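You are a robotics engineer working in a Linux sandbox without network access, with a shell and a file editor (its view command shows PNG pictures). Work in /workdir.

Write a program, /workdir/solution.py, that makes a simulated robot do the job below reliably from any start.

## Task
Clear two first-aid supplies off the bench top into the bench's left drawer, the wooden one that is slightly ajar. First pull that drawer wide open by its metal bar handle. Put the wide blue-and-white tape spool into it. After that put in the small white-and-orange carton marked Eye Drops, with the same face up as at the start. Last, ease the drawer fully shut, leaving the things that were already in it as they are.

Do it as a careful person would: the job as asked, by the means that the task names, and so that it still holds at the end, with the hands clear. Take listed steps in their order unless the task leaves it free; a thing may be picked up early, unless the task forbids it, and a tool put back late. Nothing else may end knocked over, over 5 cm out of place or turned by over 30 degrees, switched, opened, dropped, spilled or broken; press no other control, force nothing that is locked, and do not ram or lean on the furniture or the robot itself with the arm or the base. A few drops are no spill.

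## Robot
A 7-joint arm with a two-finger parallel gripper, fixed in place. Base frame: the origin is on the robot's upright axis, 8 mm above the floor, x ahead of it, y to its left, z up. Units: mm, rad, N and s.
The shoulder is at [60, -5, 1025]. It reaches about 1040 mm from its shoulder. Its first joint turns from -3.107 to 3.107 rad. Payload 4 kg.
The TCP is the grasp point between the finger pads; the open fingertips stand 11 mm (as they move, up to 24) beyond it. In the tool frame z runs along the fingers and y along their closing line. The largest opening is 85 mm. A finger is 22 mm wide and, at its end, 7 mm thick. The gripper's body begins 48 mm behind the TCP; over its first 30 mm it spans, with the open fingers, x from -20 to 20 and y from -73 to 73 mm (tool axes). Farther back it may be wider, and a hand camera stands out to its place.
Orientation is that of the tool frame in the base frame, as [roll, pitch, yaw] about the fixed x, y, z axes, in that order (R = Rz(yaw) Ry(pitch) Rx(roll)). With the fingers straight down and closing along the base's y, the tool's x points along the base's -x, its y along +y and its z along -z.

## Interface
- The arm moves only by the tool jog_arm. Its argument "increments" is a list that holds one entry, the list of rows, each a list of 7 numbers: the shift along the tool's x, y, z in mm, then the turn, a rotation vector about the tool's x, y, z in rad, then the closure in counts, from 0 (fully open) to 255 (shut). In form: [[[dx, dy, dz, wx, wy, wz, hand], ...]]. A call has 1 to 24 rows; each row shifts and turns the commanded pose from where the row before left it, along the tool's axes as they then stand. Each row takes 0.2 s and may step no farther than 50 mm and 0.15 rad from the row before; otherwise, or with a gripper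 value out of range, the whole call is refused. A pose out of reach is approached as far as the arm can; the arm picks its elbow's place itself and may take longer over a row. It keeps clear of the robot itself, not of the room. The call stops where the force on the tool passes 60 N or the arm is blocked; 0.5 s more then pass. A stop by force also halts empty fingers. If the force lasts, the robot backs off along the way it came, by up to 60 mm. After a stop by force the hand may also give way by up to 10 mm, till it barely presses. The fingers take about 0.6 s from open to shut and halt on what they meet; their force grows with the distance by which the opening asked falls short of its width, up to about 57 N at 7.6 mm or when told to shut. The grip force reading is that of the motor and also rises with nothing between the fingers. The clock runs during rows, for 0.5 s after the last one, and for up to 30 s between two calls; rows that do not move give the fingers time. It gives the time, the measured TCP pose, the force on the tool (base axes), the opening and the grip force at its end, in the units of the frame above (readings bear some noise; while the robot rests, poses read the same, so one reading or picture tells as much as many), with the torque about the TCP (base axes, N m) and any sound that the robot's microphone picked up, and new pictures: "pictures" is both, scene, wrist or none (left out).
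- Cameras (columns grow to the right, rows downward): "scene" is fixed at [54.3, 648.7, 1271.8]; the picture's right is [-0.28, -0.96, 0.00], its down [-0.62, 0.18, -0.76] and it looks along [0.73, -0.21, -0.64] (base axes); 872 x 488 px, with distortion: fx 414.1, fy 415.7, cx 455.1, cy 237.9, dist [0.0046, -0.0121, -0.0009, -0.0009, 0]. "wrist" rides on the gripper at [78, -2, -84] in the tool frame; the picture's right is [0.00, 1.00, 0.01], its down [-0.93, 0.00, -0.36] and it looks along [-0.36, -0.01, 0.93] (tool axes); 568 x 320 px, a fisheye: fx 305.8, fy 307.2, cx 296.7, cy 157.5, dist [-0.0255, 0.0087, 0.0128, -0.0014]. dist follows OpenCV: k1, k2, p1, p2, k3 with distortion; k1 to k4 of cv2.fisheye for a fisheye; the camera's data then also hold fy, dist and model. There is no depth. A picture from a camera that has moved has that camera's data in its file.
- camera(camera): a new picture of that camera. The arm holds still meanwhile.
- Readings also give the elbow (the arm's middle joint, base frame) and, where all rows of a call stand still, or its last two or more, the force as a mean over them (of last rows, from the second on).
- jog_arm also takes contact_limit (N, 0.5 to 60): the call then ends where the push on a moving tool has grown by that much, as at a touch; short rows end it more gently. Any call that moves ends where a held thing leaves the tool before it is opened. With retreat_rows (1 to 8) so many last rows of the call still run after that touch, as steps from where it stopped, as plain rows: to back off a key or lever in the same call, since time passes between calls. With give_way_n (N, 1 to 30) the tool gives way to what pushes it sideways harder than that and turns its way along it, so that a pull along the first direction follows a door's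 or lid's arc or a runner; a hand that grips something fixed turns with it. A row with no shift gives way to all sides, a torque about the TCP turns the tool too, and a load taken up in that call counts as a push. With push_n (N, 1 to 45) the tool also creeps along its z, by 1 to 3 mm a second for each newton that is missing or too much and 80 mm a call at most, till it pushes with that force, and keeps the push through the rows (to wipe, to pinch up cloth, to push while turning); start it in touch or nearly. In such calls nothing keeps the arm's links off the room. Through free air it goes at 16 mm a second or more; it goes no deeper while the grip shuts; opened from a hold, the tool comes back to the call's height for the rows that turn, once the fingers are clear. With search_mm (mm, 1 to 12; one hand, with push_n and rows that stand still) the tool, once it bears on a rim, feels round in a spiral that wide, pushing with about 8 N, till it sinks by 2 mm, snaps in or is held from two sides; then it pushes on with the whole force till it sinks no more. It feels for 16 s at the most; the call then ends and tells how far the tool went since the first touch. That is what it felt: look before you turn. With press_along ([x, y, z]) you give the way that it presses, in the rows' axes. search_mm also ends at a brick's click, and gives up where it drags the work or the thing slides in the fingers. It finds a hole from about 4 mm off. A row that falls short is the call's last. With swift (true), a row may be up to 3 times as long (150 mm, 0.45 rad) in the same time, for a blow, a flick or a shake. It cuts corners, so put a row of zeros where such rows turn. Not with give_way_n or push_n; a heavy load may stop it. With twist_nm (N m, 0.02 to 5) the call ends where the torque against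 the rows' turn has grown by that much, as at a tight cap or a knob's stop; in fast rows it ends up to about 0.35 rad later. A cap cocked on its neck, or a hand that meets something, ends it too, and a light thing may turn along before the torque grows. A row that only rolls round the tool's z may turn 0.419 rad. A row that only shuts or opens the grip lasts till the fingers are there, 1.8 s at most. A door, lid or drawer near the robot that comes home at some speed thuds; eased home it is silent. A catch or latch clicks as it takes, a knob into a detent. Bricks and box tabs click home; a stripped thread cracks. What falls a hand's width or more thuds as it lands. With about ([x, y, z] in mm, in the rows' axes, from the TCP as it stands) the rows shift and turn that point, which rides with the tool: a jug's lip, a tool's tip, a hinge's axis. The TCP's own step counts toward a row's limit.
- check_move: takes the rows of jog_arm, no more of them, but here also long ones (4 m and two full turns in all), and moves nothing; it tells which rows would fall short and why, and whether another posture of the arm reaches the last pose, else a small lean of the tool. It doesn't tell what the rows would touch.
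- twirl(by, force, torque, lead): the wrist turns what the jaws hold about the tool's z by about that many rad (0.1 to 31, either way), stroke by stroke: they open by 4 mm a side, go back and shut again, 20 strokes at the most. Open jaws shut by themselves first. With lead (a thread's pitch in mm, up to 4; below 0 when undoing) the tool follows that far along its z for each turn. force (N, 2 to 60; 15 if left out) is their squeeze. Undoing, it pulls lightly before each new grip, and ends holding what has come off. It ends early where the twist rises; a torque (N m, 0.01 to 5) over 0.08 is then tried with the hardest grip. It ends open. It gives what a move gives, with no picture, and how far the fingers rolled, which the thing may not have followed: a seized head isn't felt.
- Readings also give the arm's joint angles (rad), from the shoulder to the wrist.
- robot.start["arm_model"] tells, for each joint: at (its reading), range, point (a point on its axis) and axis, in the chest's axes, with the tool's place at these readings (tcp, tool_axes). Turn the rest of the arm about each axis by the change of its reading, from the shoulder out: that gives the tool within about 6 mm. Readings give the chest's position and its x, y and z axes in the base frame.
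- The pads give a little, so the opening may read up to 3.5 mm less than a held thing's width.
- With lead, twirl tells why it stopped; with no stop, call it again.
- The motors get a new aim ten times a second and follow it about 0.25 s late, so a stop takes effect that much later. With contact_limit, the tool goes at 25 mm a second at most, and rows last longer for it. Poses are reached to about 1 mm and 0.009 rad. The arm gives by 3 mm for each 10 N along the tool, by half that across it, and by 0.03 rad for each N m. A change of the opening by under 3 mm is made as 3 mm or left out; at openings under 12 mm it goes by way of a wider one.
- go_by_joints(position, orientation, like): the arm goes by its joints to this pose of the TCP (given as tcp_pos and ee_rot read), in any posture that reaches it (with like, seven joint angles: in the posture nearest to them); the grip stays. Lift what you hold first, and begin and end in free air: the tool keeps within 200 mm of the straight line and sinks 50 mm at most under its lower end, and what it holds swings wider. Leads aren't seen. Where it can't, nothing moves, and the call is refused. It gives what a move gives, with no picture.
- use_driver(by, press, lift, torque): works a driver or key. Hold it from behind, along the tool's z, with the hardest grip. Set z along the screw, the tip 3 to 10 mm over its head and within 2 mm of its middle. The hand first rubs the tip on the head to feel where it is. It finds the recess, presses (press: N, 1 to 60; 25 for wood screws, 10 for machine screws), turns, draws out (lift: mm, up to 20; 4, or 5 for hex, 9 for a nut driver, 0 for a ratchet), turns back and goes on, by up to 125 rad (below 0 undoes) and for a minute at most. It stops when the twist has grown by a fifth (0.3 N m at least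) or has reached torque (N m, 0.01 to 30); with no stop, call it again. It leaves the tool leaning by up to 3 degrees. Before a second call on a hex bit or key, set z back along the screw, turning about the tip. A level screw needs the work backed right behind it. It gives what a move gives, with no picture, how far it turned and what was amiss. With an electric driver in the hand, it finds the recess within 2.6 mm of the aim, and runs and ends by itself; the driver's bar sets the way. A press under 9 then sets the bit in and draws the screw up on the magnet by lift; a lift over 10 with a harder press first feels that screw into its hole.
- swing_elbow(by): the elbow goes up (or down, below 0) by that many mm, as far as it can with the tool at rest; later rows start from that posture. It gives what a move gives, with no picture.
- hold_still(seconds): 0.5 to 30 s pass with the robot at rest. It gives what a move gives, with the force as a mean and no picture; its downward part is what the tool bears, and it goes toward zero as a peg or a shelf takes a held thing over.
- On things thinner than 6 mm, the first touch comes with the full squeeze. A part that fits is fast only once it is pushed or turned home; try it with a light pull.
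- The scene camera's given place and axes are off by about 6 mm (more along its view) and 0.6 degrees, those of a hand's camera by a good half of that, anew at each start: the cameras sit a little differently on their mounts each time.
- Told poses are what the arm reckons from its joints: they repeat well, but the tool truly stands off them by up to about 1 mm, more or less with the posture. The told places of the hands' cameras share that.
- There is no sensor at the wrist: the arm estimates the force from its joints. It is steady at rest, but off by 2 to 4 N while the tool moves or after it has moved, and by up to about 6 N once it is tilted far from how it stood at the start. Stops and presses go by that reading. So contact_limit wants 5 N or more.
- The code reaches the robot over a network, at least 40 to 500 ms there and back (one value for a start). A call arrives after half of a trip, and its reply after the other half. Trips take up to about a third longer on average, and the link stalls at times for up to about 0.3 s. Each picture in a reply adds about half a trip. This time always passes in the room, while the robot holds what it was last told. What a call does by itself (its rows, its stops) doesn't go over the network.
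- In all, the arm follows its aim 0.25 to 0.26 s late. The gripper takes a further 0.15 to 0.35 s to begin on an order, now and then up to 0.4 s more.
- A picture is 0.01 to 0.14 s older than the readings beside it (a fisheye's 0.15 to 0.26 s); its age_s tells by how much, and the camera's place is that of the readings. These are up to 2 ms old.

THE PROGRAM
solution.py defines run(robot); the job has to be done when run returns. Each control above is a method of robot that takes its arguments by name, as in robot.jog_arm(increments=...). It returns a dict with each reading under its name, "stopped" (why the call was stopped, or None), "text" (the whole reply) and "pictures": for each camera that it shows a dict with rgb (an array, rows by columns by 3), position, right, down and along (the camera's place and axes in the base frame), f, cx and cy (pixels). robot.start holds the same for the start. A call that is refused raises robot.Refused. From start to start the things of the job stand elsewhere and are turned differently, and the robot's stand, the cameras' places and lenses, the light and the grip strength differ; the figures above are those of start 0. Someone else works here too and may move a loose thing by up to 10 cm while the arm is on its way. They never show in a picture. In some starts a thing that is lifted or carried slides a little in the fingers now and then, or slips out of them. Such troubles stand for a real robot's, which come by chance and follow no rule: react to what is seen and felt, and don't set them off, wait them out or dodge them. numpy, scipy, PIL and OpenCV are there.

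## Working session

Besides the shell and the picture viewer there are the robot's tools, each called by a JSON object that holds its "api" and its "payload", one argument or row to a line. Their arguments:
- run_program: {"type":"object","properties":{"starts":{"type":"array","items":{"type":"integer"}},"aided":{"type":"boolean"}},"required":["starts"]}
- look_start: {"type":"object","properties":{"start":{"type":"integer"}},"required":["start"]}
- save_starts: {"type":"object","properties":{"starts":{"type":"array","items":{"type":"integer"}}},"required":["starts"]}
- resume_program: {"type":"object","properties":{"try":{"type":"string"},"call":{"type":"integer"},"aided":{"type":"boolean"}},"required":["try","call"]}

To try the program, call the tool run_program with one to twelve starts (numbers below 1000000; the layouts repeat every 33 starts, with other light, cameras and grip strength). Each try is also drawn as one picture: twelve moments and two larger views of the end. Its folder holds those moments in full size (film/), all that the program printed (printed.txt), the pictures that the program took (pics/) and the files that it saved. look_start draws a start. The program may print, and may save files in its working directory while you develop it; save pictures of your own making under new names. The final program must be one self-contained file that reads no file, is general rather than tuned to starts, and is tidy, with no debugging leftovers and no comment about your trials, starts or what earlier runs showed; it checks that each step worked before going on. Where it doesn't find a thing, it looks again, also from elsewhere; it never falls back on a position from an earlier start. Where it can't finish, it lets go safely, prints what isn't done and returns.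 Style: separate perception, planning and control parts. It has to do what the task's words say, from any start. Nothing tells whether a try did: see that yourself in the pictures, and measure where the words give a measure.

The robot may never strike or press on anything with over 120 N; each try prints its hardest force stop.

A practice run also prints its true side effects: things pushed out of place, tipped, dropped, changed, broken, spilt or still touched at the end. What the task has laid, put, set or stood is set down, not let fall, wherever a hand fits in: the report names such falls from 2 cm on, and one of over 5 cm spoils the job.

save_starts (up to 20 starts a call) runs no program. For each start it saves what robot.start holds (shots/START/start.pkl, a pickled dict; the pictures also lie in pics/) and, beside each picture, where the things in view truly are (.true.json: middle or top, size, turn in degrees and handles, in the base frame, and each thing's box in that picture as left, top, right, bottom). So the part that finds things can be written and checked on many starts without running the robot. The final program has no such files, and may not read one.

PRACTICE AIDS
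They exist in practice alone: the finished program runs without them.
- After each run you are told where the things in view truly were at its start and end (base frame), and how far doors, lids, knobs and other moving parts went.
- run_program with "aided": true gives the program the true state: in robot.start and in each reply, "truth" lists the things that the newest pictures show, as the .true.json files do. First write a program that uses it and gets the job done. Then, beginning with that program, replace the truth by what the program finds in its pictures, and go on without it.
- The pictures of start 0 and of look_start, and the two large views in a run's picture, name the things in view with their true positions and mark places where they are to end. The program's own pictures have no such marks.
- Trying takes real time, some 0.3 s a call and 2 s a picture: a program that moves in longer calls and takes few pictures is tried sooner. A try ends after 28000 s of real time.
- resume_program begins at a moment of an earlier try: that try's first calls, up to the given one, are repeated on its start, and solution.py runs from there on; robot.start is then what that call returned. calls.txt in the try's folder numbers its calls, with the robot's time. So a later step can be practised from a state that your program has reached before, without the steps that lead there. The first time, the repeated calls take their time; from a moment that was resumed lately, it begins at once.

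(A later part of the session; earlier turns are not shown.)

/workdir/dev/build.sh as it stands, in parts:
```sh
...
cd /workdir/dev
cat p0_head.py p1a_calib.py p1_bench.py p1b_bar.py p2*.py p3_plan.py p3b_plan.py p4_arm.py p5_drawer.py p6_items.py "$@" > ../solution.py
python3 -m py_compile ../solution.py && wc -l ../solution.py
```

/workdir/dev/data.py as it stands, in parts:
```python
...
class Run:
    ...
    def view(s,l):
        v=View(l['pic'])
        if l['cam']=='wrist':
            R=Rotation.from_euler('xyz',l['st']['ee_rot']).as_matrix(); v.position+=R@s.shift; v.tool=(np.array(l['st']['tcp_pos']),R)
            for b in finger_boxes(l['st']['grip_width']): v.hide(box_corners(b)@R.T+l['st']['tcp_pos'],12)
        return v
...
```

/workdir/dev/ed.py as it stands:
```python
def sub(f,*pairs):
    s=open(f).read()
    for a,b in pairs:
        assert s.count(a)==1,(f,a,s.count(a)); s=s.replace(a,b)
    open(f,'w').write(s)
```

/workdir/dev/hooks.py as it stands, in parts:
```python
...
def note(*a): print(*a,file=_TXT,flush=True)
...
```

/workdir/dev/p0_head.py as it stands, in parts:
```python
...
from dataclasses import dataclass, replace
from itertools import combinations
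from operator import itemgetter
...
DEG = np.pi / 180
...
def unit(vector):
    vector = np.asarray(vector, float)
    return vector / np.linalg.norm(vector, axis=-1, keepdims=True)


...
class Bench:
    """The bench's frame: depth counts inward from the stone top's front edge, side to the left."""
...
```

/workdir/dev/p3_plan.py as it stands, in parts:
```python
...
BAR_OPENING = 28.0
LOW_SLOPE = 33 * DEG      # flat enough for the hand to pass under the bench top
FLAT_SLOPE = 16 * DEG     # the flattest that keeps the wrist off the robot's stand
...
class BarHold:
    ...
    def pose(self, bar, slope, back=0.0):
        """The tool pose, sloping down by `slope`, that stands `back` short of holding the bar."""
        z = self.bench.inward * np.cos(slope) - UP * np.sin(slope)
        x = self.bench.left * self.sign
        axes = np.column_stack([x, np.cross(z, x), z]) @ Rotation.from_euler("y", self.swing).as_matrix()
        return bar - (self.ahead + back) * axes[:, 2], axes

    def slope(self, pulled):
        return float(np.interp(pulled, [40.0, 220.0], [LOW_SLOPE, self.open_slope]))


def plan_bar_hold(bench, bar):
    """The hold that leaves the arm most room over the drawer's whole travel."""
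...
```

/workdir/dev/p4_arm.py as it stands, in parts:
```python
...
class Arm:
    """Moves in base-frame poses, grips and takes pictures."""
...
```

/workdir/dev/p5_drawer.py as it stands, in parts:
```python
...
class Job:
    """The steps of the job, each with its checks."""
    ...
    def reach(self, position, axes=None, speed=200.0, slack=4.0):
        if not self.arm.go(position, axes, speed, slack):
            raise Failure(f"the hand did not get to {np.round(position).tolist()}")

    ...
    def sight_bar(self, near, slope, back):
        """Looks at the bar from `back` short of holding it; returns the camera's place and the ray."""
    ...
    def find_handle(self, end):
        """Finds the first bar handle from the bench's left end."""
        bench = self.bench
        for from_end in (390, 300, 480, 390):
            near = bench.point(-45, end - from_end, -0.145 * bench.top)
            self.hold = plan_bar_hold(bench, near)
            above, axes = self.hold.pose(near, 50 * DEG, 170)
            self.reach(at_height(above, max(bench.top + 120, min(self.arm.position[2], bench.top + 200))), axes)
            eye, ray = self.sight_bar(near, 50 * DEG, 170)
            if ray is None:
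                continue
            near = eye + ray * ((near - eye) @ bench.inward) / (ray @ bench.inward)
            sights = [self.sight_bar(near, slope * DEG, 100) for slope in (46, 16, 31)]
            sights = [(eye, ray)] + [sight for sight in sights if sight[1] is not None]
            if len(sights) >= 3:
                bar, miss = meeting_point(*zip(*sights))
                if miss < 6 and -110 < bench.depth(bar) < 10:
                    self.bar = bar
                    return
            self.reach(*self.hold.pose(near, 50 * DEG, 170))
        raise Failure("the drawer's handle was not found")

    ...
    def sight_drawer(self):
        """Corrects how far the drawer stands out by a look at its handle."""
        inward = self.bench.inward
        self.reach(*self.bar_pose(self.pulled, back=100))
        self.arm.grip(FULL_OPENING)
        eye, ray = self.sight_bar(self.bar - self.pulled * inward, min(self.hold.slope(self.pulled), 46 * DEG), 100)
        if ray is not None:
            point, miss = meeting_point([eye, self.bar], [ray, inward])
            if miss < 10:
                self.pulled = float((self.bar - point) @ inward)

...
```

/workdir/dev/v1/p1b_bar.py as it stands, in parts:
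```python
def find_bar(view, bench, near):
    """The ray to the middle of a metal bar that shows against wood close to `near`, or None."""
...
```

```bash
cd /workdir/dev && cat > t_bar.py <<'EOF'
from data import *
from multiprocessing import Pool
def one(d):
    r=Run(d); out=[]
    if not hasattr(r,'S'): return out
    for l in r.L:
        if l['tag']!='sight_bar': continue
        t=[t for t in l['truth'] or [] if t['name']=='left bench drawer']
        if not t: continue
        h=np.array(t[0]['handles'][0]); v=r.view(l); s=h-v.position
        el=np.arctan2(-s[2],s@r.bench.inward)/DEG; ray=find_bar(v,r.bench,h)
        if ray is None: out.append((el,np.nan,np.nan,np.linalg.norm(s),t[0]['now'])); print(r.name,'none el %.0f now %.0f'%(el,t[0]['now'])); continue
        e=ray*(s@ray)-s; out.append((el,e@unit(np.cross(s,r.bench.left)),e@r.bench.left,np.linalg.norm(s),t[0]['now']))
    return out
A=np.array(sum(Pool(6).map(one,[d for d in sorted(glob.glob('/workdir/runs/0[1-9]*')) if os.path.exists(d+'/log.pkl') and d>'/workdir/runs/012']),[]))
for lo in range(8,60,3):
    k=(A[:,0]>=lo)&(A[:,0]<lo+3)
    if k.any(): print(lo,k.sum(),'none',np.isnan(A[k,1]).sum(),'across %.1f±%.1f [%.1f %.1f] along ±%.1f'%(np.nanmean(A[k,1]),np.nanstd(A[k,1]),np.nanmin(A[k,1]),np.nanmax(A[k,1]),np.nanstd(A[k,2])))
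EOF
nproc; python3 t_bar.py 2>&1 | grep -v Warn | tail -40
```

```text
2
  if k.any(): print(lo,k.sum(),'none',np.isnan(A[k,1]).sum(),'across %.1f±%.1f [%.1f %.1f] along ±%.1f'%(np.nanmean(A[k,1]),np.nanstd(A[k,1]),np.nanmin(A[k,1]),np.nanmax(A[k,1]),np.nanstd(A[k,2])))
  var = nanvar(a, axis=axis, dtype=dtype, out=out, ddof=ddof,
  if k.any(): print(lo,k.sum(),'none',np.isnan(A[k,1]).sum(),'across %.1f±%.1f [%.1f %.1f] along ±%.1f'%(np.nanmean(A[k,1]),np.nanstd(A[k,1]),np.nanmin(A[k,1]),np.nanmax(A[k,1]),np.nanstd(A[k,2])))
8 1 none 0 across -0.1±0.0 [-0.1 -0.1] along ±0.0
11 23 none 0 across 0.2±0.4 [-0.7 1.0] along ±1.5
14 25 none 0 across 0.1±0.4 [-0.5 0.9] along ±1.4
23 1 none 0 across -0.4±0.0 [-0.4 -0.4] along ±0.0
26 17 none 0 across -0.1±0.6 [-1.4 1.1] along ±1.3
29 34 none 0 across -0.2±0.5 [-1.0 0.8] along ±1.3
32 8 none 0 across -0.5±0.3 [-1.0 0.0] along ±1.3
35 3 none 0 across -0.8±0.4 [-1.3 -0.3] along ±0.7
41 10 none 0 across -0.3±0.5 [-1.0 0.6] along ±1.3
44 36 none 0 across -0.4±0.5 [-2.0 0.5] along ±1.2
47 26 none 0 across -0.4±0.6 [-1.2 1.1] along ±1.6
50 29 none 3 across -0.5±0.9 [-2.8 1.6] along ±2.1
53 1 none 1 across nan±nan [nan nan] along ±nan
```

```bash
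cd /workdir/dev && python3 - <<'EOF'
from ed import sub
sub('p3_plan.py',("""LOW_SLOPE = 33 * DEG ""","""STEEP_SLOPE = 43 * DEG    # from higher up, the bar shows against the floor instead of the wood
LOW_SLOPE = 33 * DEG """))
sub('p5_drawer.py',
("for from_end in (390, 300, 480, 390):","for slope, from_end in product((STEEP_SLOPE, LOW_SLOPE), (390, 300, 480)):"),
("above, axes = self.hold.pose(near, 50 * DEG, 170)","above, axes = self.hold.pose(near, slope, 170)"),
("self.sight_bar(near, 50 * DEG, 170)","self.sight_bar(near, slope, 170)"),
("[self.sight_bar(near, slope * DEG, 100) for slope in (46, 16, 31)]","[self.sight_bar(near, angle, 100) for angle in (STEEP_SLOPE, FLAT_SLOPE, LOW_SLOPE)]"),
("self.reach(*self.hold.pose(near, 50 * DEG, 170))","self.reach(*self.hold.pose(near, slope, 170))"),
("        eye, ray = self.sight_bar(self.bar - self.pulled * inward, min(self.hold.slope(self.pulled), 46 * DEG), 100)\n",
 "        slope = min(self.hold.slope(self.pulled), STEEP_SLOPE)\n        eye, ray = self.sight_bar(self.bar - self.pulled * inward, slope, 100)\n"))
sub('p0_head.py',("from itertools import combinations","from itertools import combinations, product"))
EOF
cat > t_reach.py <<'EOF'
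from data import *
o=[]
for d in sorted(glob.glob('/workdir/runs/0[1-3]*/state.pkl')):
    S=pickle.load(open(d,'rb'))
    if S['bar'] is None: continue
    B=Bench(*S['bench']); bar=S['bar']; h=plan_bar_hold(B,bar)
    o.append([f(*h.pose(bar,s,170)) for s in (STEEP_SLOPE,LOW_SLOPE) for f in (wrist_distance,stand_clearance)])
print(np.min(o,0),np.max(o,0))
EOF
python3 t_reach.py; cat p2_items.py; ./build.sh hooks.py
```

```text
[411.7 214.5 403.8 152.5] [629.4 459.8 650.1 410.3]
# ---------------------------------------------------------------------------
# Perception: the spool and the carton
# ---------------------------------------------------------------------------

# Log colours against the stone bench top, on faces that look up.
WHITE, ORANGE = np.array([0.37, 0.41, 0.51]), np.array([0.2, -0.02, -0.07])
NAVY, BORE = np.array([-0.98, -0.65, 0.17]), np.array([-1.6, -1.5, -1.0])
STONE, WOOD = np.zeros(3), np.array([-0.06, -0.17, -0.3])
SHADE = 0.55              # upright faces are darker by this much
LIGHT_AND_TINTS = np.array([[0, 1, 0], [3, -3, 0], [0, -2, 2]], np.float32).T
RING = np.array([level(angle) for angle in np.arange(0, 360, 18) * DEG])


@dataclass
class Model:
    """What an item looks like. Its facets are (corners, normal, colour) and span -1 to 1."""
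    name: str
    facets: list
    usual_size: np.ndarray
    stretches: np.ndarray     # the ways in which its size can differ
    rests: list               # the turns about x and y, in degrees, in which it can lie
    least_likeness: float


def spool_model():
    """White tape between two navy flanges with a dark bore."""
    facets = [(np.array([a + half * UP, b + half * UP, b - half * UP, a - half * UP]), unit(a + b), colour)
              for half, colour in ((1.0, NAVY), (0.86, WHITE)) for a, b in zip(RING, np.roll(RING, 1, 0))]
    facets += [(radius * RING + end, end, colour)
               for radius, colour in ((1.0, NAVY), (0.48, BORE)) for end in (UP, -UP)]
    return Model("spool", facets, np.array([39.0, 39.0, 26.0]), np.array([[1, 1, 0], [0, 0, 1]]),
                 [(0, 0), (90, 0)], 0.7)


def carton_model():
    """A white box with an orange band along the lower edge of its two printed faces."""
    square = np.array([[1, 1, 1], [1, 1, -1], [1, -1, -1], [1, -1, 1]], float)
    facets = [(sign * np.roll(square, axis, 1), sign * np.eye(3)[axis], WHITE)
              for axis in range(3) for sign in (1, -1)]
    band = np.array([[1, -1, 1], [1, -0.33, 1], [-1, -0.33, 1], [-1, -1, 1]])
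    facets += [(band, UP, ORANGE), (band[:, [0, 2, 1]] * [1, -1, 1], np.array([0, -1, 0]), ORANGE)]
    return Model("carton", facets, np.array([54.0, 31.0, 29.0]), np.eye(3),
                 [(0, 0), (90, 0), (180, 0), (-90, 0), (0, 90), (0, -90)], 0.55)


@dataclass
class Item:
    """An item at rest: the middle of its underside, its own axes and its size along them."""
    model: Model
    foot: np.ndarray
    axes: np.ndarray
    size: np.ndarray
    top: np.ndarray           # the face that belongs up, in its own axes

    @property
    def height(self):
        return float(np.abs(self.axes[2]) @ self.size)

    @property
    def upright(self):
        return self.axes[2] @ self.top > 0.5

    def place(self, corners):
        """The model's points in the base frame."""
        return (corners * self.size / 2) @ self.axes.T + self.foot + self.height / 2 * UP

    def outline(self, margin=0.0):
        """The corners of its plan view, from its foot."""
        corners = np.concatenate([facet[0] for facet in self.model.facets]) * (self.size / 2 + margin)
        plan = cv2.convexHull((corners @ self.axes[:2].T).astype(np.float32))[:, 0]
        return np.column_stack([plan, np.zeros(len(plan))])

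    def covers(self, other):
        """Whether the other item takes up nearly the same place."""
        mine, theirs = (((item.foot + item.outline()) @ RING.T).max(0) for item in (self, other))
        return np.abs(mine - theirs).max() < 8.0


def level_patch(centre, reach, step=1.0):
    """A horizontal square grid of points: columns run along x, rows along y."""
    y, x = np.mgrid[-reach:reach + step / 2:step, -reach:reach + step / 2:step]
    return np.stack([x, y, np.zeros_like(x)], -1) + centre


def relative_colours(view, points):
    """Log colours at a grid of points against their median, which cancels light and colour cast."""
    colours, shown = view.rectify(points)
    if shown.sum() < 50:
        return np.zeros_like(colours), shown
    return (colours - np.median(colours[shown], axis=0)) * shown[..., None], shown


def climb(score, steps):
    """Pattern search from zero for the parameters that maximise a score."""
    best = np.zeros(len(steps))
    moves = [sign * move for move in np.diag(steps) if move.any() for sign in (1, -1)]
    for scale in (2.0, 1.0, 0.5, 0.2):
        for _ in range(25):
            better = max([best] + [best + scale * move for move in moves], key=score)
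            if better is best:
                break
            best = better
    return best


def ring_mean(image, inner, outer):
    """The mean of an image over a ring round each pixel."""
    radius = np.hypot(*np.mgrid[-outer:outer + 1, -outer:outer + 1])
    ring = ((radius >= inner) & (radius <= outer)).astype(np.float32)
    return cv2.filter2D(image.astype(np.float32), -1, ring / ring.sum())


def best_spots(scores, points, least):
    """Up to three separate points with a score of at least `least`, best first."""
    spots = []
    while len(spots) < 3 and scores.max() >= least:
        spots.append(points[np.unravel_index(np.argmax(scores), scores.shape)])
        scores = scores * (np.linalg.norm(points - spots[-1], axis=-1) > 40)
    return spots


def spot_items(model, views, points, step):
    """Places on a level grid that look like the item from above, best first."""
    def around(image, inner, outer):
        return ring_mean(image, inner / step, int(round(outer / step)))

    upright, toppled, seen = np.zeros((3,) + points.shape[:2])
    for view in views:
        colours, shown = relative_colours(view, points)
        red, green, blue = np.moveaxis(colours, -1, 0)
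        coloured = (np.abs(red - green) > 0.12) | (np.abs(red - blue) > 0.18)
        if model.name == "spool":
            navy = (blue - green > 0.35) & (blue - red > 0.45) & (green < -0.25)
            score = around(navy, 11, 16) - 1.5 * around(blue - red > 0.3, 32, 44)
        else:
            orange = (red - green > 0.17) & (red - blue > 0.22) & (red > -0.3)
            score = np.minimum(4 * around(orange, 0, 16), 1.0) - 2.0 * around(coloured, 40, 56)
            score += 0.2 * around(orange, 0, 26)
        upright = np.maximum(upright, score * shown)
        white = (green > 0.2) & (np.abs(red - green) < 0.12)
        toppled += shown * (around(white, 0, 10) + 0.3 * around(white, 0, 30) - 2 * around(white, 40, 56))
        seen += shown
    return best_spots(np.maximum(upright, 0.6 * toppled / np.maximum(seen, 1)), points, 0.35)


class Sighting:
    """What some views show on a level patch round a spot, to hold painted items against."""

    def __init__(self, views, centre, reach, step, backdrop):
        self.centre, self.reach, self.step, self.backdrop = centre, reach, step, backdrop
        self.eyes, self.images, self.shown = [], [], []
        for view in views:
            colours, shown = relative_colours(view, level_patch(centre, reach, step))
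            self.eyes.append(view.position)
            self.images.append(colours.astype(np.float32) @ LIGHT_AND_TINTS)
            self.shown.append(shown[..., None])

    def paint(self, item, reach):
        """The item as each view would show it on the patch's middle part."""
        count = int(round(2 * reach / self.step)) + 1
        images = [np.zeros((count, count, 3), np.float32) for _ in self.eyes]
        for corners, normal, colour in item.model.facets:
            corners, normal = item.place(corners), item.axes @ normal
            colour = (colour - SHADE * (1 - normal[2]) - self.backdrop) @ LIGHT_AND_TINTS
            for eye, image in zip(self.eyes, images):
                if normal @ (eye - corners[0]) > 0:
                    flat = eye + (corners - eye) * (self.centre[2] - eye[2]) / (corners[:, 2:] - eye[2])
                    cells = (flat - self.centre + reach)[:, :2] / self.step
                    cv2.fillConvexPoly(image, np.round(16 * cells).astype(np.int32), colour.tolist(), shift=4)
        return images

    def match(self, item):
        """How much of what is seen the item accounts for."""
        painted = self.paint(item, self.reach)
        common = sum(np.vdot(a, b) for a, b in zip(painted, self.images))
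        return common / np.sqrt(sum(np.vdot(a * shown, a) for a, shown in zip(painted, self.shown)) + 1e-6)

    def likeness(self, item):
        """From -1 to 1, how well the item with a bare rim round it agrees with what is seen."""
        rim = disc(int(3 / self.step))
        near = [cv2.dilate(image.any(-1).astype(np.uint8), rim) > 0 for image in self.paint(item, self.reach)]
        return self.match(item) / np.sqrt(sum(np.sum(a[b] ** 2) for a, b in zip(self.images, near)) + 1e-6)

    def slide(self, item, within):
        """The best match of an item that is shifted about the patch's middle, and the shifted item."""
        painted = self.paint(item, self.reach - within)
        common = sum(cv2.matchTemplate(a, b, cv2.TM_CCORR) for a, b in zip(self.images, painted))
        _, best, _, cell = cv2.minMaxLoc(common)
        shift = at_height(np.array(cell) * self.step - within, 0)
        return best / np.linalg.norm(painted), replace(item, foot=item.foot + shift)


def refine_item(item, views, backdrop, resize=False, lift=False):
    """Adjusts an item's place and turn, and if asked its size or level; returns it and its likeness."""
    sighting = Sighting(views, item.foot + item.height * UP, 72, 0.6, backdrop)
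    stretches = item.model.stretches

    def adjusted(x):
        return replace(item, foot=item.foot + x[:3], axes=spin(x[3]) @ item.axes,
                       size=item.size + x[4:] @ stretches)

    steps = [1, 1, 1.5 * lift, 2 * DEG] + [1.5 * resize] * len(stretches)
    best = adjusted(climb(lambda x: sighting.match(adjusted(x)), steps))
    return best, sighting.likeness(best)


def fit_item(model, views, near, known=None, in_drawer=False):
    """The item that lies close to `near` on any face, or None; `known` is how it was first seen."""
    size = known.size if known else model.usual_size
    backdrop, within = (WOOD, 12) if in_drawer else (STONE, 24)
    coarse, fine = (Sighting(views, near + 25 * UP, 78, step, backdrop) for step in (1.5, 0.6))
    starts = []
    for rest in Rotation.from_euler("xy", model.rests, degrees=True).as_matrix():
        items = [Item(model, near, spin(turn) @ rest, size, known.top if known else rest[2])
                 for turn in np.arange(0, 360, 10) * DEG]
        starts.append(max((coarse.slide(item, within) for item in items), key=itemgetter(0)))
    enough = 0.8 * max(match for match, _ in starts)
    fits = [refine_item(item, views, backdrop, resize=not in_drawer, lift=in_drawer)
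            for match, item in starts if match > enough]
    fits = [item for item, likeness in fits
            if likeness > model.least_likeness and np.abs(np.log(np.abs(item.size) / size)).max() < 0.36]
    # Where two faces look nearly alike, the one that usually lies up is given the benefit.
    return max(fits, key=lambda item: fine.match(item) * (1.03 if item.axes[2, 2] > 0.5 else 1), default=None)


# ---------------------------------------------------------------------------
# Perception: free room on the bench top and in the drawer
# ---------------------------------------------------------------------------

def agreeing_height(views, points, heights):
    """The height at which a level grid of points looks most alike from all views, and how alike."""
    def detail(view, z):
        colours, shown = view.rectify(points * [1, 1, 0] + z * UP)
        light = colours[..., 1] * shown
        fine, coarse = (blur(light, sigma) / (blur(shown, sigma) + 1e-4) for sigma in (1.0, 3.0))
        return np.tanh((fine - coarse) / 0.04), blur(shown, 3.0) > 0.9

    def agreement(z):
        details = [detail(view, z) for view in views]
        pairs = [(a[seen & too], b[seen & too]) for (a, seen), (b, too) in combinations(details, 2)]
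        return sum(2 * a @ b for a, b in pairs) / (sum(a @ a + b @ b for a, b in pairs) + 1e-6)

    scores = [agreement(z) for z in heights]
    return float(heights[np.argmax(scores)]), float(max(scores))


def foreign_pixels(view, points):
    """Marks what differs from the surface that most of these points lie on."""
    pixels = view.project(points).reshape(-1, 2)
    pixels = pixels[view.shows(pixels)]
    if len(pixels) < 200:
        return np.ones_like(view.hidden)
    colours = blur(view.log, 1.0)
    tint = colours[..., :2] - colours[..., 1:]
    tint -= np.median(sample(tint, pixels), axis=0)
    foreign = (np.abs(tint.sum(-1)) > 0.2) | (np.abs(tint[..., 0] - 0.6 * tint[..., 1]) > 0.13)
    light = colours.mean(-1)
    foreign |= cv2.morphologyEx(light, cv2.MORPH_BLACKHAT, disc(3)) > 0.2
    plain = ~foreign & (view.hidden == 0)
    foreign |= light - blur(light * plain, 14) / (blur(plain, 14) + 1e-4) > 0.3
    foreign = cv2.morphologyEx(foreign.astype(np.uint8), cv2.MORPH_OPEN, disc(1))
    return cv2.morphologyEx(foreign, cv2.MORPH_CLOSE, disc(6))


@dataclass
class Area:
    """A level rectangle in the bench's frame."""
    front: float
    back: float
    right: float
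    left: float
    floor: float


class Surface:
    """A map of what lies on a level surface; rows run along the bench's depth, columns to its left."""

    CELL = 2.0

    def __init__(self, views, bench, area):
        self.views, self.bench, self.area = views, bench, area
        self.sunken = area.floor < bench.top
        self.depth, self.side = np.mgrid[area.front:area.back:self.CELL, area.right:area.left:self.CELL]
        self.points = bench.point(self.depth, self.side, area.floor - bench.top)
        masks = [foreign_pixels(view, self.points).astype(np.float32) for view in views]
        self.taken = np.zeros(self.depth.shape, np.uint8)
        for height in (0.0, 12.0, 24.0):
            empty = np.zeros(self.depth.shape, bool)
            for view, mask in zip(views, masks):
                pixels = view.project(self.points + height * UP)
                empty |= view.shows(pixels) & (sample(mask, pixels) < 0.3)
            self.taken |= ~empty
        self.taken = cv2.morphologyEx(self.taken, cv2.MORPH_OPEN, disc(1))

    def cells(self, offsets):
        """Base-frame offsets as (column, row) steps."""
        return np.stack([offsets @ self.bench.left, offsets @ self.bench.inward], -1) / self.CELL

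    def cell_of(self, points):
        return self.cells(points - self.points[0, 0])

    def cover(self, item, margin):
        """The cells under an item."""
        corners = self.cell_of(item.foot + item.outline(margin))
        return cv2.fillConvexPoly(np.zeros_like(self.taken), np.round(corners).astype(np.int32), 1)

    def room(self, without=None, besides=None):
        """Each cell's distance to the nearest thing, below zero inside one."""
        taken = self.taken.copy()
        if without:
            taken &= 1 - self.cover(without, 7.0)
            taken = cv2.morphologyEx(taken, cv2.MORPH_OPEN, disc(1))
        if besides:
            taken |= self.cover(besides, 12.0)
        taken[[0, -1]], taken[:, [0, -1]] = 1, 1
        distance = ndimage.distance_transform_edt(1 - taken) - ndimage.distance_transform_edt(taken)
        return (self.CELL * distance).astype(np.float32)

    def newcomers(self, earlier):
        """Places where the views differ from earlier ones from the same viewpoints, most changed first."""
        changed, seen = np.zeros((2,) + self.depth.shape)
        for views in zip(earlier.views, self.views):
            (old, was_shown), (new, shown) = (relative_colours(view, self.points + 22 * UP) for view in views)
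            changed += was_shown & shown & (np.linalg.norm(blur(new - old, 1.0) @ LIGHT_AND_TINTS, axis=-1) > 0.4)
            seen += was_shown & shown
        changed /= np.maximum(seen, 1)
        scores = ring_mean(changed, 0, 7) + ring_mean(changed * (1 - earlier.taken), 0, 13)
        return best_spots(scores, self.points, 0.7)


def measure_drawer(views, bench, bar):
    """The inside of the open drawer whose handle is at `bar`; its walls are of pale wood."""
    front, back, middle = bench.depth(bar) + 66, -18.0, bench.side(bar)
    sink = bench.top - bar[2]
    depth, side = np.mgrid[front + 30:back - 50:2.0, -420:420.1:2.0]
    wood, seen = np.zeros(side.shape[1]), np.zeros(side.shape[1])
    for view in views:
        colours, shown = view.rectify(bench.point(depth, middle + side, -0.53 * sink))
        warmth = blur(colours[..., 0] - colours[..., 2], 1.0)
        inside = shown & (np.abs(side) < 230)
        if inside.sum() > 200:
            weight = shown * np.exp(-np.abs(bench.side(view.position) - middle - side) / 50)
            wood += (weight * (warmth > np.percentile(warmth[inside], 65) - 0.2)).sum(0)
            seen += weight.sum(0)
    wood, seen = wood + wood[::-1], seen + seen[::-1]
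    beyond = (side[0] > 200) & (wood <= 0.25 * seen)
    half = (side[0][beyond].min() if beyond.any() else 200.0) - 14
    depth, side = np.mgrid[front + 10:back - 30:2.0, -half + 20:half - 20:2.0]
    points = bench.point(depth, middle + side, -1.5 * sink)
    bare = [view.without(cv2.dilate(foreign_pixels(view, points), disc(3))) for view in views]
    floor, likeness = agreeing_height(bare, points, bench.top - np.arange(1.25 * sink, 1.8 * sink, 1.5))
    if likeness < 0.4:
        raise Failure("the drawer's floor was not made out")
    return Area(front, back, middle - half, middle + half, floor)


1636 ../solution.py
```

{"api": "run_program", "payload": {
  "starts": [36,35,39,41,42,43],
  "aided": true
}}

```text
start 36: the program ran to its end; ended at 327 s after 243 calls; force stops 0; side effects: none; picture: runs/040_start36/film.png
truly, at the start (base frame, mm): left bench drawer middle [345.0, 759.0, 544.0], slid to 38.0 (shut 0.0, open 313.0); tape spool middle [323.0, 806.0, 674.0], turned 143.0 degrees; eye drop carton middle [484.0, 727.0, 675.0], turned -18.0 degrees
truly, at the end (base frame, mm): left bench drawer middle [348.0, 797.0, 544.0], slid to -0.0 (shut 0.0, open 313.0)
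truly, parts that move: left bench drawer slides from 0 (shut) to 313 (open) mm: 38 at the start, -0 to 313.4 on the way, -0 at the end
The spool and the carton are in the drawer, and it is shut.

start 35: the program ran to its end; ended at 380 s after 279 calls; force stops 0; side effects: none; picture: runs/040_start35/film.png
truly, at the start (base frame, mm): left bench drawer middle [866.0, -305.0, 617.0], slid to 42.6 (shut 0.0, open 351.0); tape spool middle [685.0, -298.0, 764.0], turned 102.0 degrees; eye drop carton middle [594.0, -491.0, 767.0], turned 41.0 degrees
truly, at the end (base frame, mm): left bench drawer middle [897.0, -334.0, 617.0], slid to 0.0 (shut 0.0, open 351.0)
truly, parts that move: left bench drawer slides from 0 (shut) to 351 (open) mm: 42.6 at the start, -0 to 351.4 on the way, 0 at the end; right bench drawer slides from 0 (shut) to 351 (open) mm: 0 at the start, 0 to 0 on the way, 0 at the end
Trying again: the carton is no longer where it was seen.
The spool and the carton are in the drawer, and it is shut.

start 39: the program ran to its end; ended at 372 s after 254 calls; force stops 0; side effects: none; picture: runs/040_start39/film.png
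truly, at the start (base frame, mm): left bench drawer middle [684.0, 461.0, 609.0], slid to 38.7 (shut 0.0, open 319.0); tape spool middle [566.0, 214.0, 757.0], turned -126.0 degrees; eye drop carton middle [712.0, 380.0, 759.0], turned -115.0 degrees
truly, at the end (base frame, mm): left bench drawer middle [723.0, 462.0, 609.0], slid to 0.0 (shut 0.0, open 319.0)
truly, parts that move: left bench drawer slides from 0 (shut) to 319 (open) mm: 38.7 at the start, -0 to 319.2 on the way, 0 at the end; right bench drawer slides from 0 (shut) to 319 (open) mm: 0 at the start, 0 to 0 on the way, 0 at the end
The spool and the carton are in the drawer, and it is shut.

start 41: the program ran to its end; ended at 348 s after 242 calls; force stops 0; side effects: none; picture: runs/040_start41/film.png
truly, at the start (base frame, mm): left bench drawer middle [886.0, 62.0, 619.0], slid to 42.9 (shut 0.0, open 354.0); tape spool middle [816.0, -261.0, 768.0], turned 151.0 degrees; eye drop carton middle [738.0, -24.0, 770.0], turned -92.0 degrees
truly, at the end (base frame, mm): left bench drawer middle [918.0, 33.0, 619.0], slid to 0.0 (shut 0.0, open 354.0)
truly, parts that move: left bench drawer slides from 0 (shut) to 354 (open) mm: 42.9 at the start, -0 to 354 on the way, 0 at the end; right bench drawer slides from 0 (shut) to 354 (open) mm: 0 at the start, 0 to 0 on the way, 0 at the end
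The spool and the carton are in the drawer, and it is shut.

start 42: the program ran to its end; ended at 380 s after 244 calls; force stops 0; side effects: none; picture: runs/040_start42/film.png
truly, at the start (base frame, mm): left bench drawer middle [878.0, -207.0, 656.0], slid to 41.6 (shut 0.0, open 343.0); tape spool middle [875.0, -147.0, 815.0], turned -150.0 degrees; eye drop carton middle [753.0, -435.0, 816.0], turned 131.0 degrees
truly, at the end (base frame, mm): left bench drawer middle [907.0, -236.0, 656.0], slid to 0.0 (shut 0.0, open 343.0)
truly, parts that move: left bench drawer slides from 0 (shut) to 343 (open) mm: 41.6 at the start, -0 to 343 on the way, 0 at the end; right bench drawer slides from 0 (shut) to 343 (open) mm: 0 at the start, 0 to 0 on the way, 0 at the end
The spool and the carton are in the drawer, and it is shut.

start 43: the program ran to its end; ended at 348 s after 243 calls; force stops 0; side effects: none; picture: runs/040_start43/film.png
truly, at the start (base frame, mm): left bench drawer middle [713.0, 399.0, 531.0], slid to 37.6 (shut 0.0, open 310.0); tape spool middle [660.0, 149.0, 661.0], turned 144.0 degrees; eye drop carton middle [712.0, 283.0, 661.0], turned -123.0 degrees
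truly, at the end (base frame, mm): left bench drawer middle [750.0, 395.0, 531.0], slid to 0.0 (shut 0.0, open 310.0)
truly, parts that move: left bench drawer slides from 0 (shut) to 310 (open) mm: 37.6 at the start, -0 to 310 on the way, 0 at the end; right bench drawer slides from 0 (shut) to 310 (open) mm: 0 at the start, 0 to 0 on the way, 0 at the end
The spool and the carton are in the drawer, and it is shut.
```

```bash
cd /workdir/dev && python3 rep.py 040; cd ../runs; for d in 040_start35 040_start39; do echo $d; sed -n '/>> push_home/,/<< push_home/p' $d/trace.txt | grep contact | sed 's/q \[[^]]*\]//' | cut -c1-160; done; grep -l "slipped out of the fingers" */trace.txt; for f in $(grep -l "item slipped out of the fingers" */trace.txt); do echo $f; grep -B8 -m1 "item slipped out" $f | sed 's/q \[[^]]*\]//' | cut -c1-220; done
```

```text
040_start35 | lean0 m28 sq18.2 slid2/tilt1 | lean8 m27 [FAIL take the carton is no longer where it was seen] lean16 m28 sq10.8 slid2/tilt3 shut-1.9 shut1.7
040_start36 | lean28 m11 sq21.6 slid0/tilt0 | lean28 m13 sq14.1 slid1/tilt0 shut4.5 shut1.7
040_start39 | lean0 m14 sq24.1 slid1/tilt0 | lean12 m12 sq17.8 slid1/tilt0 [!! go_by_joints it found no way there; nothing moved] THUD@362.5 shut-4.9 shut-1.2
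040_start41 | lean20 m23 sq20.7 slid3/tilt0 | lean0 m28 sq17.2 slid0/tilt0 shut-1.0 shut-0.2
040_start42 | lean24 m18 sq18.7 slid2/tilt0 | lean24 m27 sq12.5 slid0/tilt1 shut-0.5 shut1.7
040_start43 | lean0 m20 sq20.6 slid1/tilt0 | lean4 m14 sq11.3 slid1/tilt0 shut-0.7 shut3.1
040_start35
    jog 24 {'contact_limit': np.float64(18.1)} t 354.0 [700.3, -142.1, 650.9] F [-6.1, 4.1, 0.3] w 0.0 30.1   
    jog 11 {'contact_limit': np.float64(18.1)} t 356.7 [711.3, -152.3, 651.1] F [-5.3, 4.8, 1.6] w 0.0 29.7   
    jog 23 {'contact_limit': 10.9} t 361.9 [714.8, -155.8, 651.2] F [-5.2, 4.8, -0.3] w 0.0 29.5   
    jog 23 {'contact_limit': 11.0} t 367.0 [719.0, -158.8, 652.8] F [-4.7, 4.9, -0.3] w 0.0 29.4   
    jog 23 {'contact_limit': 11.3} t 372.2 [720.1, -159.9, 653.2] F [-11.6, 9.2, -0.3] w 0.0 29.7   
    jog 23 {'contact_limit': 8.0} t 375.4 [720.4, -159.7, 653.3] F [-0.5, 1.7, -1.1] w 0.0 30.3  stopped in row 13: TOUCH 
040_start39
    jog 24 {'contact_limit': np.float64(43.1)} t 328.9 [466.9, 456.4, 643.1] F [-4.0, 0.4, 1.8] w 0.0 65.2   
    jog 10 {'contact_limit': np.float64(43.1)} t 331.5 [467.2, 456.5, 643.1] F [-27.7, -7.2, 5.8] w 0.0 64.9   
    jog 23 {'contact_limit': 15.1} t 336.6 [470.6, 456.8, 642.5] F [-29.8, -8.8, 5.4] w 0.0 73.7   
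    jog 23 {'contact_limit': 12.9} t 341.8 [475.6, 457.0, 642.5] F [-29.4, -7.5, 3.5] w 0.0 74.3   
    jog 23 {'contact_limit': 13.4} t 347.0 [480.6, 457.0, 642.4] F [-30.0, -8.0, 2.9] w 0.0 73.5   
    jog 23 {'contact_limit': 12.8} t 352.2 [485.2, 457.1, 642.4] F [-30.9, -8.4, 1.7] w 0.0 74.5   
    jog 23 {'contact_limit': 11.9} t 357.4 [489.9, 457.3, 642.6] F [-29.7, -7.5, -0.6] w 0.0 73.4   
    jog 23 {'contact_limit': 13.1} t 362.5 [495.0, 457.7, 642.8] F [-30.2, -6.9, -0.5] w 0.0 73.9   ['heard: thud']
    jog 23 {'contact_limit': 12.6} t 367.7 [495.2, 457.2, 643.6] F [-1.9, 0.9, 3.9] w 0.0 64.6  stopped in row 23: TOUCH 
019_start12/trace.txt
019_start8/trace.txt
020_start17/trace.txt
020_start18/trace.txt
020_start20/trace.txt
031_start31/trace.txt
019_start12/trace.txt
    jog 10 {'contact_limit': 8} t 139.7 [632.6, -76.7, 740.8] F [0.0, -0.3, 1.1] w 67.2 0.0   
>> close_on
    jog 1  t 141.1 [633.5, -76.7, 740.8] F [0.3, 0.1, 1.9] w 42.3 0.1   
    jog 1  t 142.5 [633.5, -76.7, 740.9] F [0.2, 0.3, 1.9] w 46.5 0.1   
    jog 1  t 144.2 [633.5, -76.7, 740.9] F [0.3, 0.0, 1.8] w 41.6 15.5   
<< close_on None
>> carry
    jog 4  t 147.3 [631.6, -77.4, 789.9] F [-0.2, -0.4, 0.2] w 39.5 0.1  stopped in row 4: the held thing left the tool 
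<< FAIL carry the item slipped out of the fingers
019_start8/trace.txt
>> carry
    jog 4  t 137.8 [812.1, -258.8, 833.2] F [-2.2, 0.4, -2.2] w 39.6 24.8   
<< carry None
   pic 23 held wrist
HELD tape spool [-0.8  0.8 14.9] tilt 0 [40.0, 40.0, 27.0]
<< pick_up None
>> carry
    jog 12  t 141.7 [601.6, 11.9, 835.1] F [-3.2, 1.5, -0.3] w 48.0 0.0   
<< FAIL carry the item slipped out of the fingers
020_start17/trace.txt
    jog 11 {'contact_limit': 8} t 222.6 [809.0, -147.9, 755.4] F [-1.5, -1.1, -2.0] w 55.6 0.1   
>> close_on
    jog 1  t 223.8 [809.0, -147.8, 755.5] F [-1.9, -1.4, -2.8] w 31.6 0.1   
    jog 1  t 225.0 [809.0, -147.8, 755.6] F [-1.8, -1.6, -2.8] w 35.6 0.1   
    jog 1  t 226.0 [809.0, -147.8, 755.7] F [-2.0, -1.7, -2.6] w 30.0 45.6   
<< close_on None
>> carry
    jog 4  t 227.5 [809.1, -148.0, 796.2] F [-2.8, -0.3, -1.5] w 28.8 0.0  stopped in row 4: the held thing left the tool ['heard: crack']
<< FAIL carry the item slipped out of the fingers
020_start18/trace.txt
    jog 11 {'contact_limit': 8} t 195.8 [77.4, -749.7, 692.2] F [0.4, -1.0, 1.2] w 52.1 0.1   
>> close_on
    jog 1  t 197.0 [77.3, -750.0, 693.0] F [0.3, -0.9, 1.3] w 27.9 0.4   
    jog 1  t 198.0 [77.3, -749.9, 692.9] F [0.3, -0.8, 1.2] w 31.9 0.0   
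    jog 1  t 199.2 [77.3, -749.9, 693.0] F [0.3, -0.7, 1.5] w 26.4 54.1   
<< close_on None
>> carry
    jog 4  t 200.2 [76.7, -750.1, 722.0] F [0.9, -0.1, 1.4] w 25.6 0.1  stopped in row 3: the held thing left the tool ['heard: crack']
<< FAIL carry the item slipped out of the fingers
020_start20/trace.txt
    jog 10 {'contact_limit': 8} t 273.0 [769.0, -282.6, 648.7] F [-0.6, -2.0, -0.1] w 77.2 0.1   
>> close_on
    jog 1  t 274.5 [769.2, -282.6, 648.2] F [0.6, -2.7, 0.0] w 53.2 0.2   
    jog 1  t 276.2 [769.2, -282.5, 648.3] F [0.5, -2.7, 0.1] w 57.2 0.1   
    jog 1  t 278.5 [769.2, -282.6, 648.9] F [1.0, -2.9, 0.1] w 51.2 12.6   
<< close_on None
>> carry
    jog 4  t 279.9 [770.0, -283.2, 659.3] F [-0.9, -0.5, -0.2] w 51.6 2.3  stopped in row 1: the held thing left the tool 
<< FAIL carry the item slipped out of the fingers
031_start31/trace.txt
    jog 4  t 291.8 [830.7, -48.5, 786.7] F [0.2, -1.6, -1.3] w 59.1 13.6   
<< carry None
   pic 40 held wrist
HELD eye drop carton [-0.9  0.3 13. ] tilt 0 [60.0, 34.0, 29.0]
>> set_down
    jog 9  t 294.2 [761.2, 25.1, 788.6] F [1.2, -2.1, -1.9] w 56.7 0.0  stopped in row 7: the held thing left the tool 
>> carry
    jog 3  t 295.7 [728.7, 58.2, 787.7] F [0.7, -2.0, -1.3] w 56.7 0.1   
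<< FAIL carry the item slipped out of the fingers
```

```bash
cd /workdir/runs && for d in 03[2-9]* 04*; do echo $d $(stat -c '%y' $d/solution.py | cut -c12-19) $(stat -c '%y' $d/film.png | cut -c12-19); done; grep -n ">> set_down\|>> withdraw\|>> move_item" 040_start43/trace.txt; sed -n '/>> move_item/,/<< move_item/p' 040_start43/trace.txt | grep " t " | sed 's/q \[[^]]*\]//' | cut -c1-130 | head -40
```

```text
032_start30 11:34:18 00:00:00
033_start30 11:40:48 00:00:00
034_start33 11:45:34 00:00:00
034_start34 11:45:54 00:00:00
034_start35 11:45:32 00:00:00
034_start36 11:45:54 00:00:00
034_start37 11:45:32 00:00:00
034_start38 11:45:32 00:00:00
034_start39 11:45:54 00:00:00
034_start40 11:45:56 00:00:00
035_start35 11:56:28 00:00:00
036_start35 12:35:34 00:00:00
037_start35 13:14:22 00:00:00
038_start40 14:34:05 00:00:00
039_start35 15:59:52 00:00:00
040_start35 17:32:09 00:00:00
040_start36 17:32:30 00:00:00
040_start39 17:32:12 00:00:00
040_start41 17:32:17 00:00:00
040_start42 17:32:34 00:00:00
040_start43 17:32:17 00:00:00
148:>> move_item
184:>> set_down
202:>> withdraw
261:>> move_item
294:>> set_down
312:>> withdraw
    jog 1  t 124.7 [541.9, 122.1, 744.3] F [-0.9, -1.0, -0.1] w 85.1 0.0   
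    jog 1  t 125.4 [541.4, 121.5, 778.4] F [-1.8, 1.4, -0.8] w 85.1 0.0   
    go_   t 130.5 [661.3, 149.8, 778.3] F [0.2, -0.1, -1.2] w 85.1 0.0   
    jog 2  t 131.5 [661.7, 150.0, 725.9] F [1.8, -0.1, -0.6] w 85.1 0.0   
    jog 1  t 132.6 [661.2, 150.0, 726.5] F [1.4, -0.4, -2.4] w 59.1 0.1   
    jog 1  t 133.4 [661.2, 150.0, 726.4] F [1.4, -0.4, -2.5] w 59.1 0.0   
    jog 1  t 134.1 [661.2, 150.0, 726.5] F [1.4, -0.3, -2.5] w 59.1 0.0   
    jog 11 {'contact_limit': 8} t 137.0 [661.4, 149.6, 676.2] F [2.2, 0.1, -1.9] w 59.1 0.1   
    jog 1  t 138.2 [661.4, 149.6, 676.3] F [2.3, 0.1, -1.9] w 36.3 0.1   
    jog 1  t 139.1 [661.4, 149.6, 676.3] F [2.3, 0.1, -1.9] w 40.3 0.1   
    jog 1  t 140.0 [661.4, 149.6, 676.3] F [2.3, 0.1, -1.9] w 36.3 0.1   
    jog 1  t 141.0 [661.4, 149.6, 676.3] F [2.4, 0.1, -2.0] w 40.3 0.1   
    jog 1  t 142.1 [661.4, 149.6, 676.3] F [2.3, 0.1, -1.9] w 35.3 0.1   
    jog 1  t 143.3 [661.3, 149.6, 676.3] F [2.3, 0.1, -1.9] w 39.3 0.0   
    jog 1  t 144.4 [661.4, 149.6, 676.3] F [2.2, 0.1, -2.0] w 34.3 0.1   
    jog 1  t 145.8 [661.4, 149.6, 676.3] F [2.2, 0.0, -1.9] w 38.3 0.1   
    jog 1  t 146.9 [661.4, 149.5, 676.3] F [2.3, 0.1, -1.9] w 34.3 0.0   
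    jog 1  t 147.9 [661.4, 149.6, 676.3] F [2.3, 0.2, -1.9] w 38.3 0.0   
    jog 1  t 149.0 [661.4, 149.6, 676.3] F [2.2, 0.2, -2.0] w 34.3 2.5   
    jog 1  t 150.2 [661.4, 149.6, 676.3] F [2.3, 0.1, -1.9] w 38.0 0.0   
    jog 1  t 151.5 [661.3, 149.6, 676.4] F [2.2, 0.2, -1.9] w 34.3 20.6   
    jog 4  t 152.9 [661.0, 149.7, 726.6] F [1.2, 0.9, -2.8] w 34.3 19.7   
    jog 9  t 155.3 [551.9, 221.1, 727.6] F [1.4, -0.4, -1.1] w 34.3 19.9   
    jog 5  t 156.9 [411.1, 255.7, 726.6] F [-1.0, -1.3, -0.5] w 34.3 20.1   
    jog 5  t 158.6 [411.0, 257.0, 583.3] F [0.2, 0.9, -2.3] w 34.3 20.2   
    jog 7 {'contact_limit': 8} t 160.6 [411.6, 255.8, 550.8] F [1.1, -0.7, -1.9] w 34.3 20.1   
    jog 24 {'contact_limit': 6} t 164.3 [411.5, 256.2, 532.9] F [-0.2, -1.0, -1.0] w 34.0 19.6  stopped in row 16: TOUCH 
    jog 1  t 165.8 [411.5, 256.2, 532.8] F [-0.1, -1.0, -1.2] w 42.2 0.0   
    jog 4  t 167.1 [411.1, 255.6, 578.2] F [0.4, 0.4, -4.0] w 42.2 0.0   
    jog 7  t 169.2 [411.0, 255.9, 737.6] F [-0.3, 0.7, -3.4] w 42.2 0.1   
    jog 2  t 170.2 [411.4, 255.4, 777.9] F [1.0, 0.6, -2.5] w 42.2 0.1   
    jog 1  t 172.0 [410.9, 255.6, 777.7] F [0.0, 0.7, -1.2] w 85.1 0.0   
    jog 1  t 222.3 [600.8, 244.1, 745.1] F [2.0, -0.3, 0.5] w 85.1 0.1   
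    jog 1  t 223.1 [601.2, 244.4, 778.1] F [2.3, 0.7, 1.8] w 85.1 0.1   
    go_   t 230.2 [712.6, 283.3, 777.7] F [1.6, 1.4, -2.6] w 85.1 0.0   
    jog 2  t 231.2 [713.7, 283.6, 728.3] F [0.4, 0.3, -2.3] w 85.1 0.1   
    jog 1  t 232.3 [713.4, 283.2, 727.9] F [0.3, 1.3, -1.8] w 52.5 0.0   
    jog 1  t 233.1 [713.7, 282.7, 728.4] F [1.0, 0.4, -2.6] w 52.5 0.0   
    jog 1  t 233.8 [713.4, 282.9, 728.0] F [0.9, 0.3, -2.3] w 52.5 0.1   
    jog 11 {'contact_limit': 8} t 236.7 [713.0, 283.6, 677.3] F [0.6, 0.0, -2.6] w 52.5 0.0   
```

```bash
cd /workdir/dev && cat build.sh && cat > fault.py <<'EOF'

# ---- development: fault injection ----
_DROPPED=set(); _ARMED=[0]; _RNG=[]
_bo=Job.bring_over
def _b(s,release):
    if not _RNG: _RNG.append(np.random.default_rng(int(abs(s.arm.robot.start['tcp_pos'][0])*1000+s.bench.top*1e4)))
    n=release.item.model.name
    if n not in _DROPPED and release.item.foot[2]<s.bench.top:
        _DROPPED.add(n); _ARMED[0]=2 if _RNG[0].random()<0.8 else 1
    _bo(s,release)
Job.bring_over=_b
_jog=Arm.jog
def _j(s,rows,**k):
    if _ARMED[0] and len(rows)>2:
        _ARMED[0]-=1
        if not _ARMED[0]:
            i=int(_RNG[0].integers(0,len(rows)-1)); note('INJECT',i,len(rows))
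            rows=[r[:6]+[r[6]-30*(j>=i)] for j,r in enumerate(rows)]
    return _jog(s,rows,**k)
Arm.jog=_j
EOF
cat hooks.py fault.py > hf.py; ./build.sh hf.py
```

```text
#!/bin/sh
cd /workdir/dev
cat p0_head.py p1a_calib.py p1_bench.py p1b_bar.py p2*.py p3_plan.py p3b_plan.py p4_arm.py p5_drawer.py p6_items.py "$@" > ../solution.py
python3 -m py_compile ../solution.py && wc -l ../solution.py
1656 ../solution.py
```

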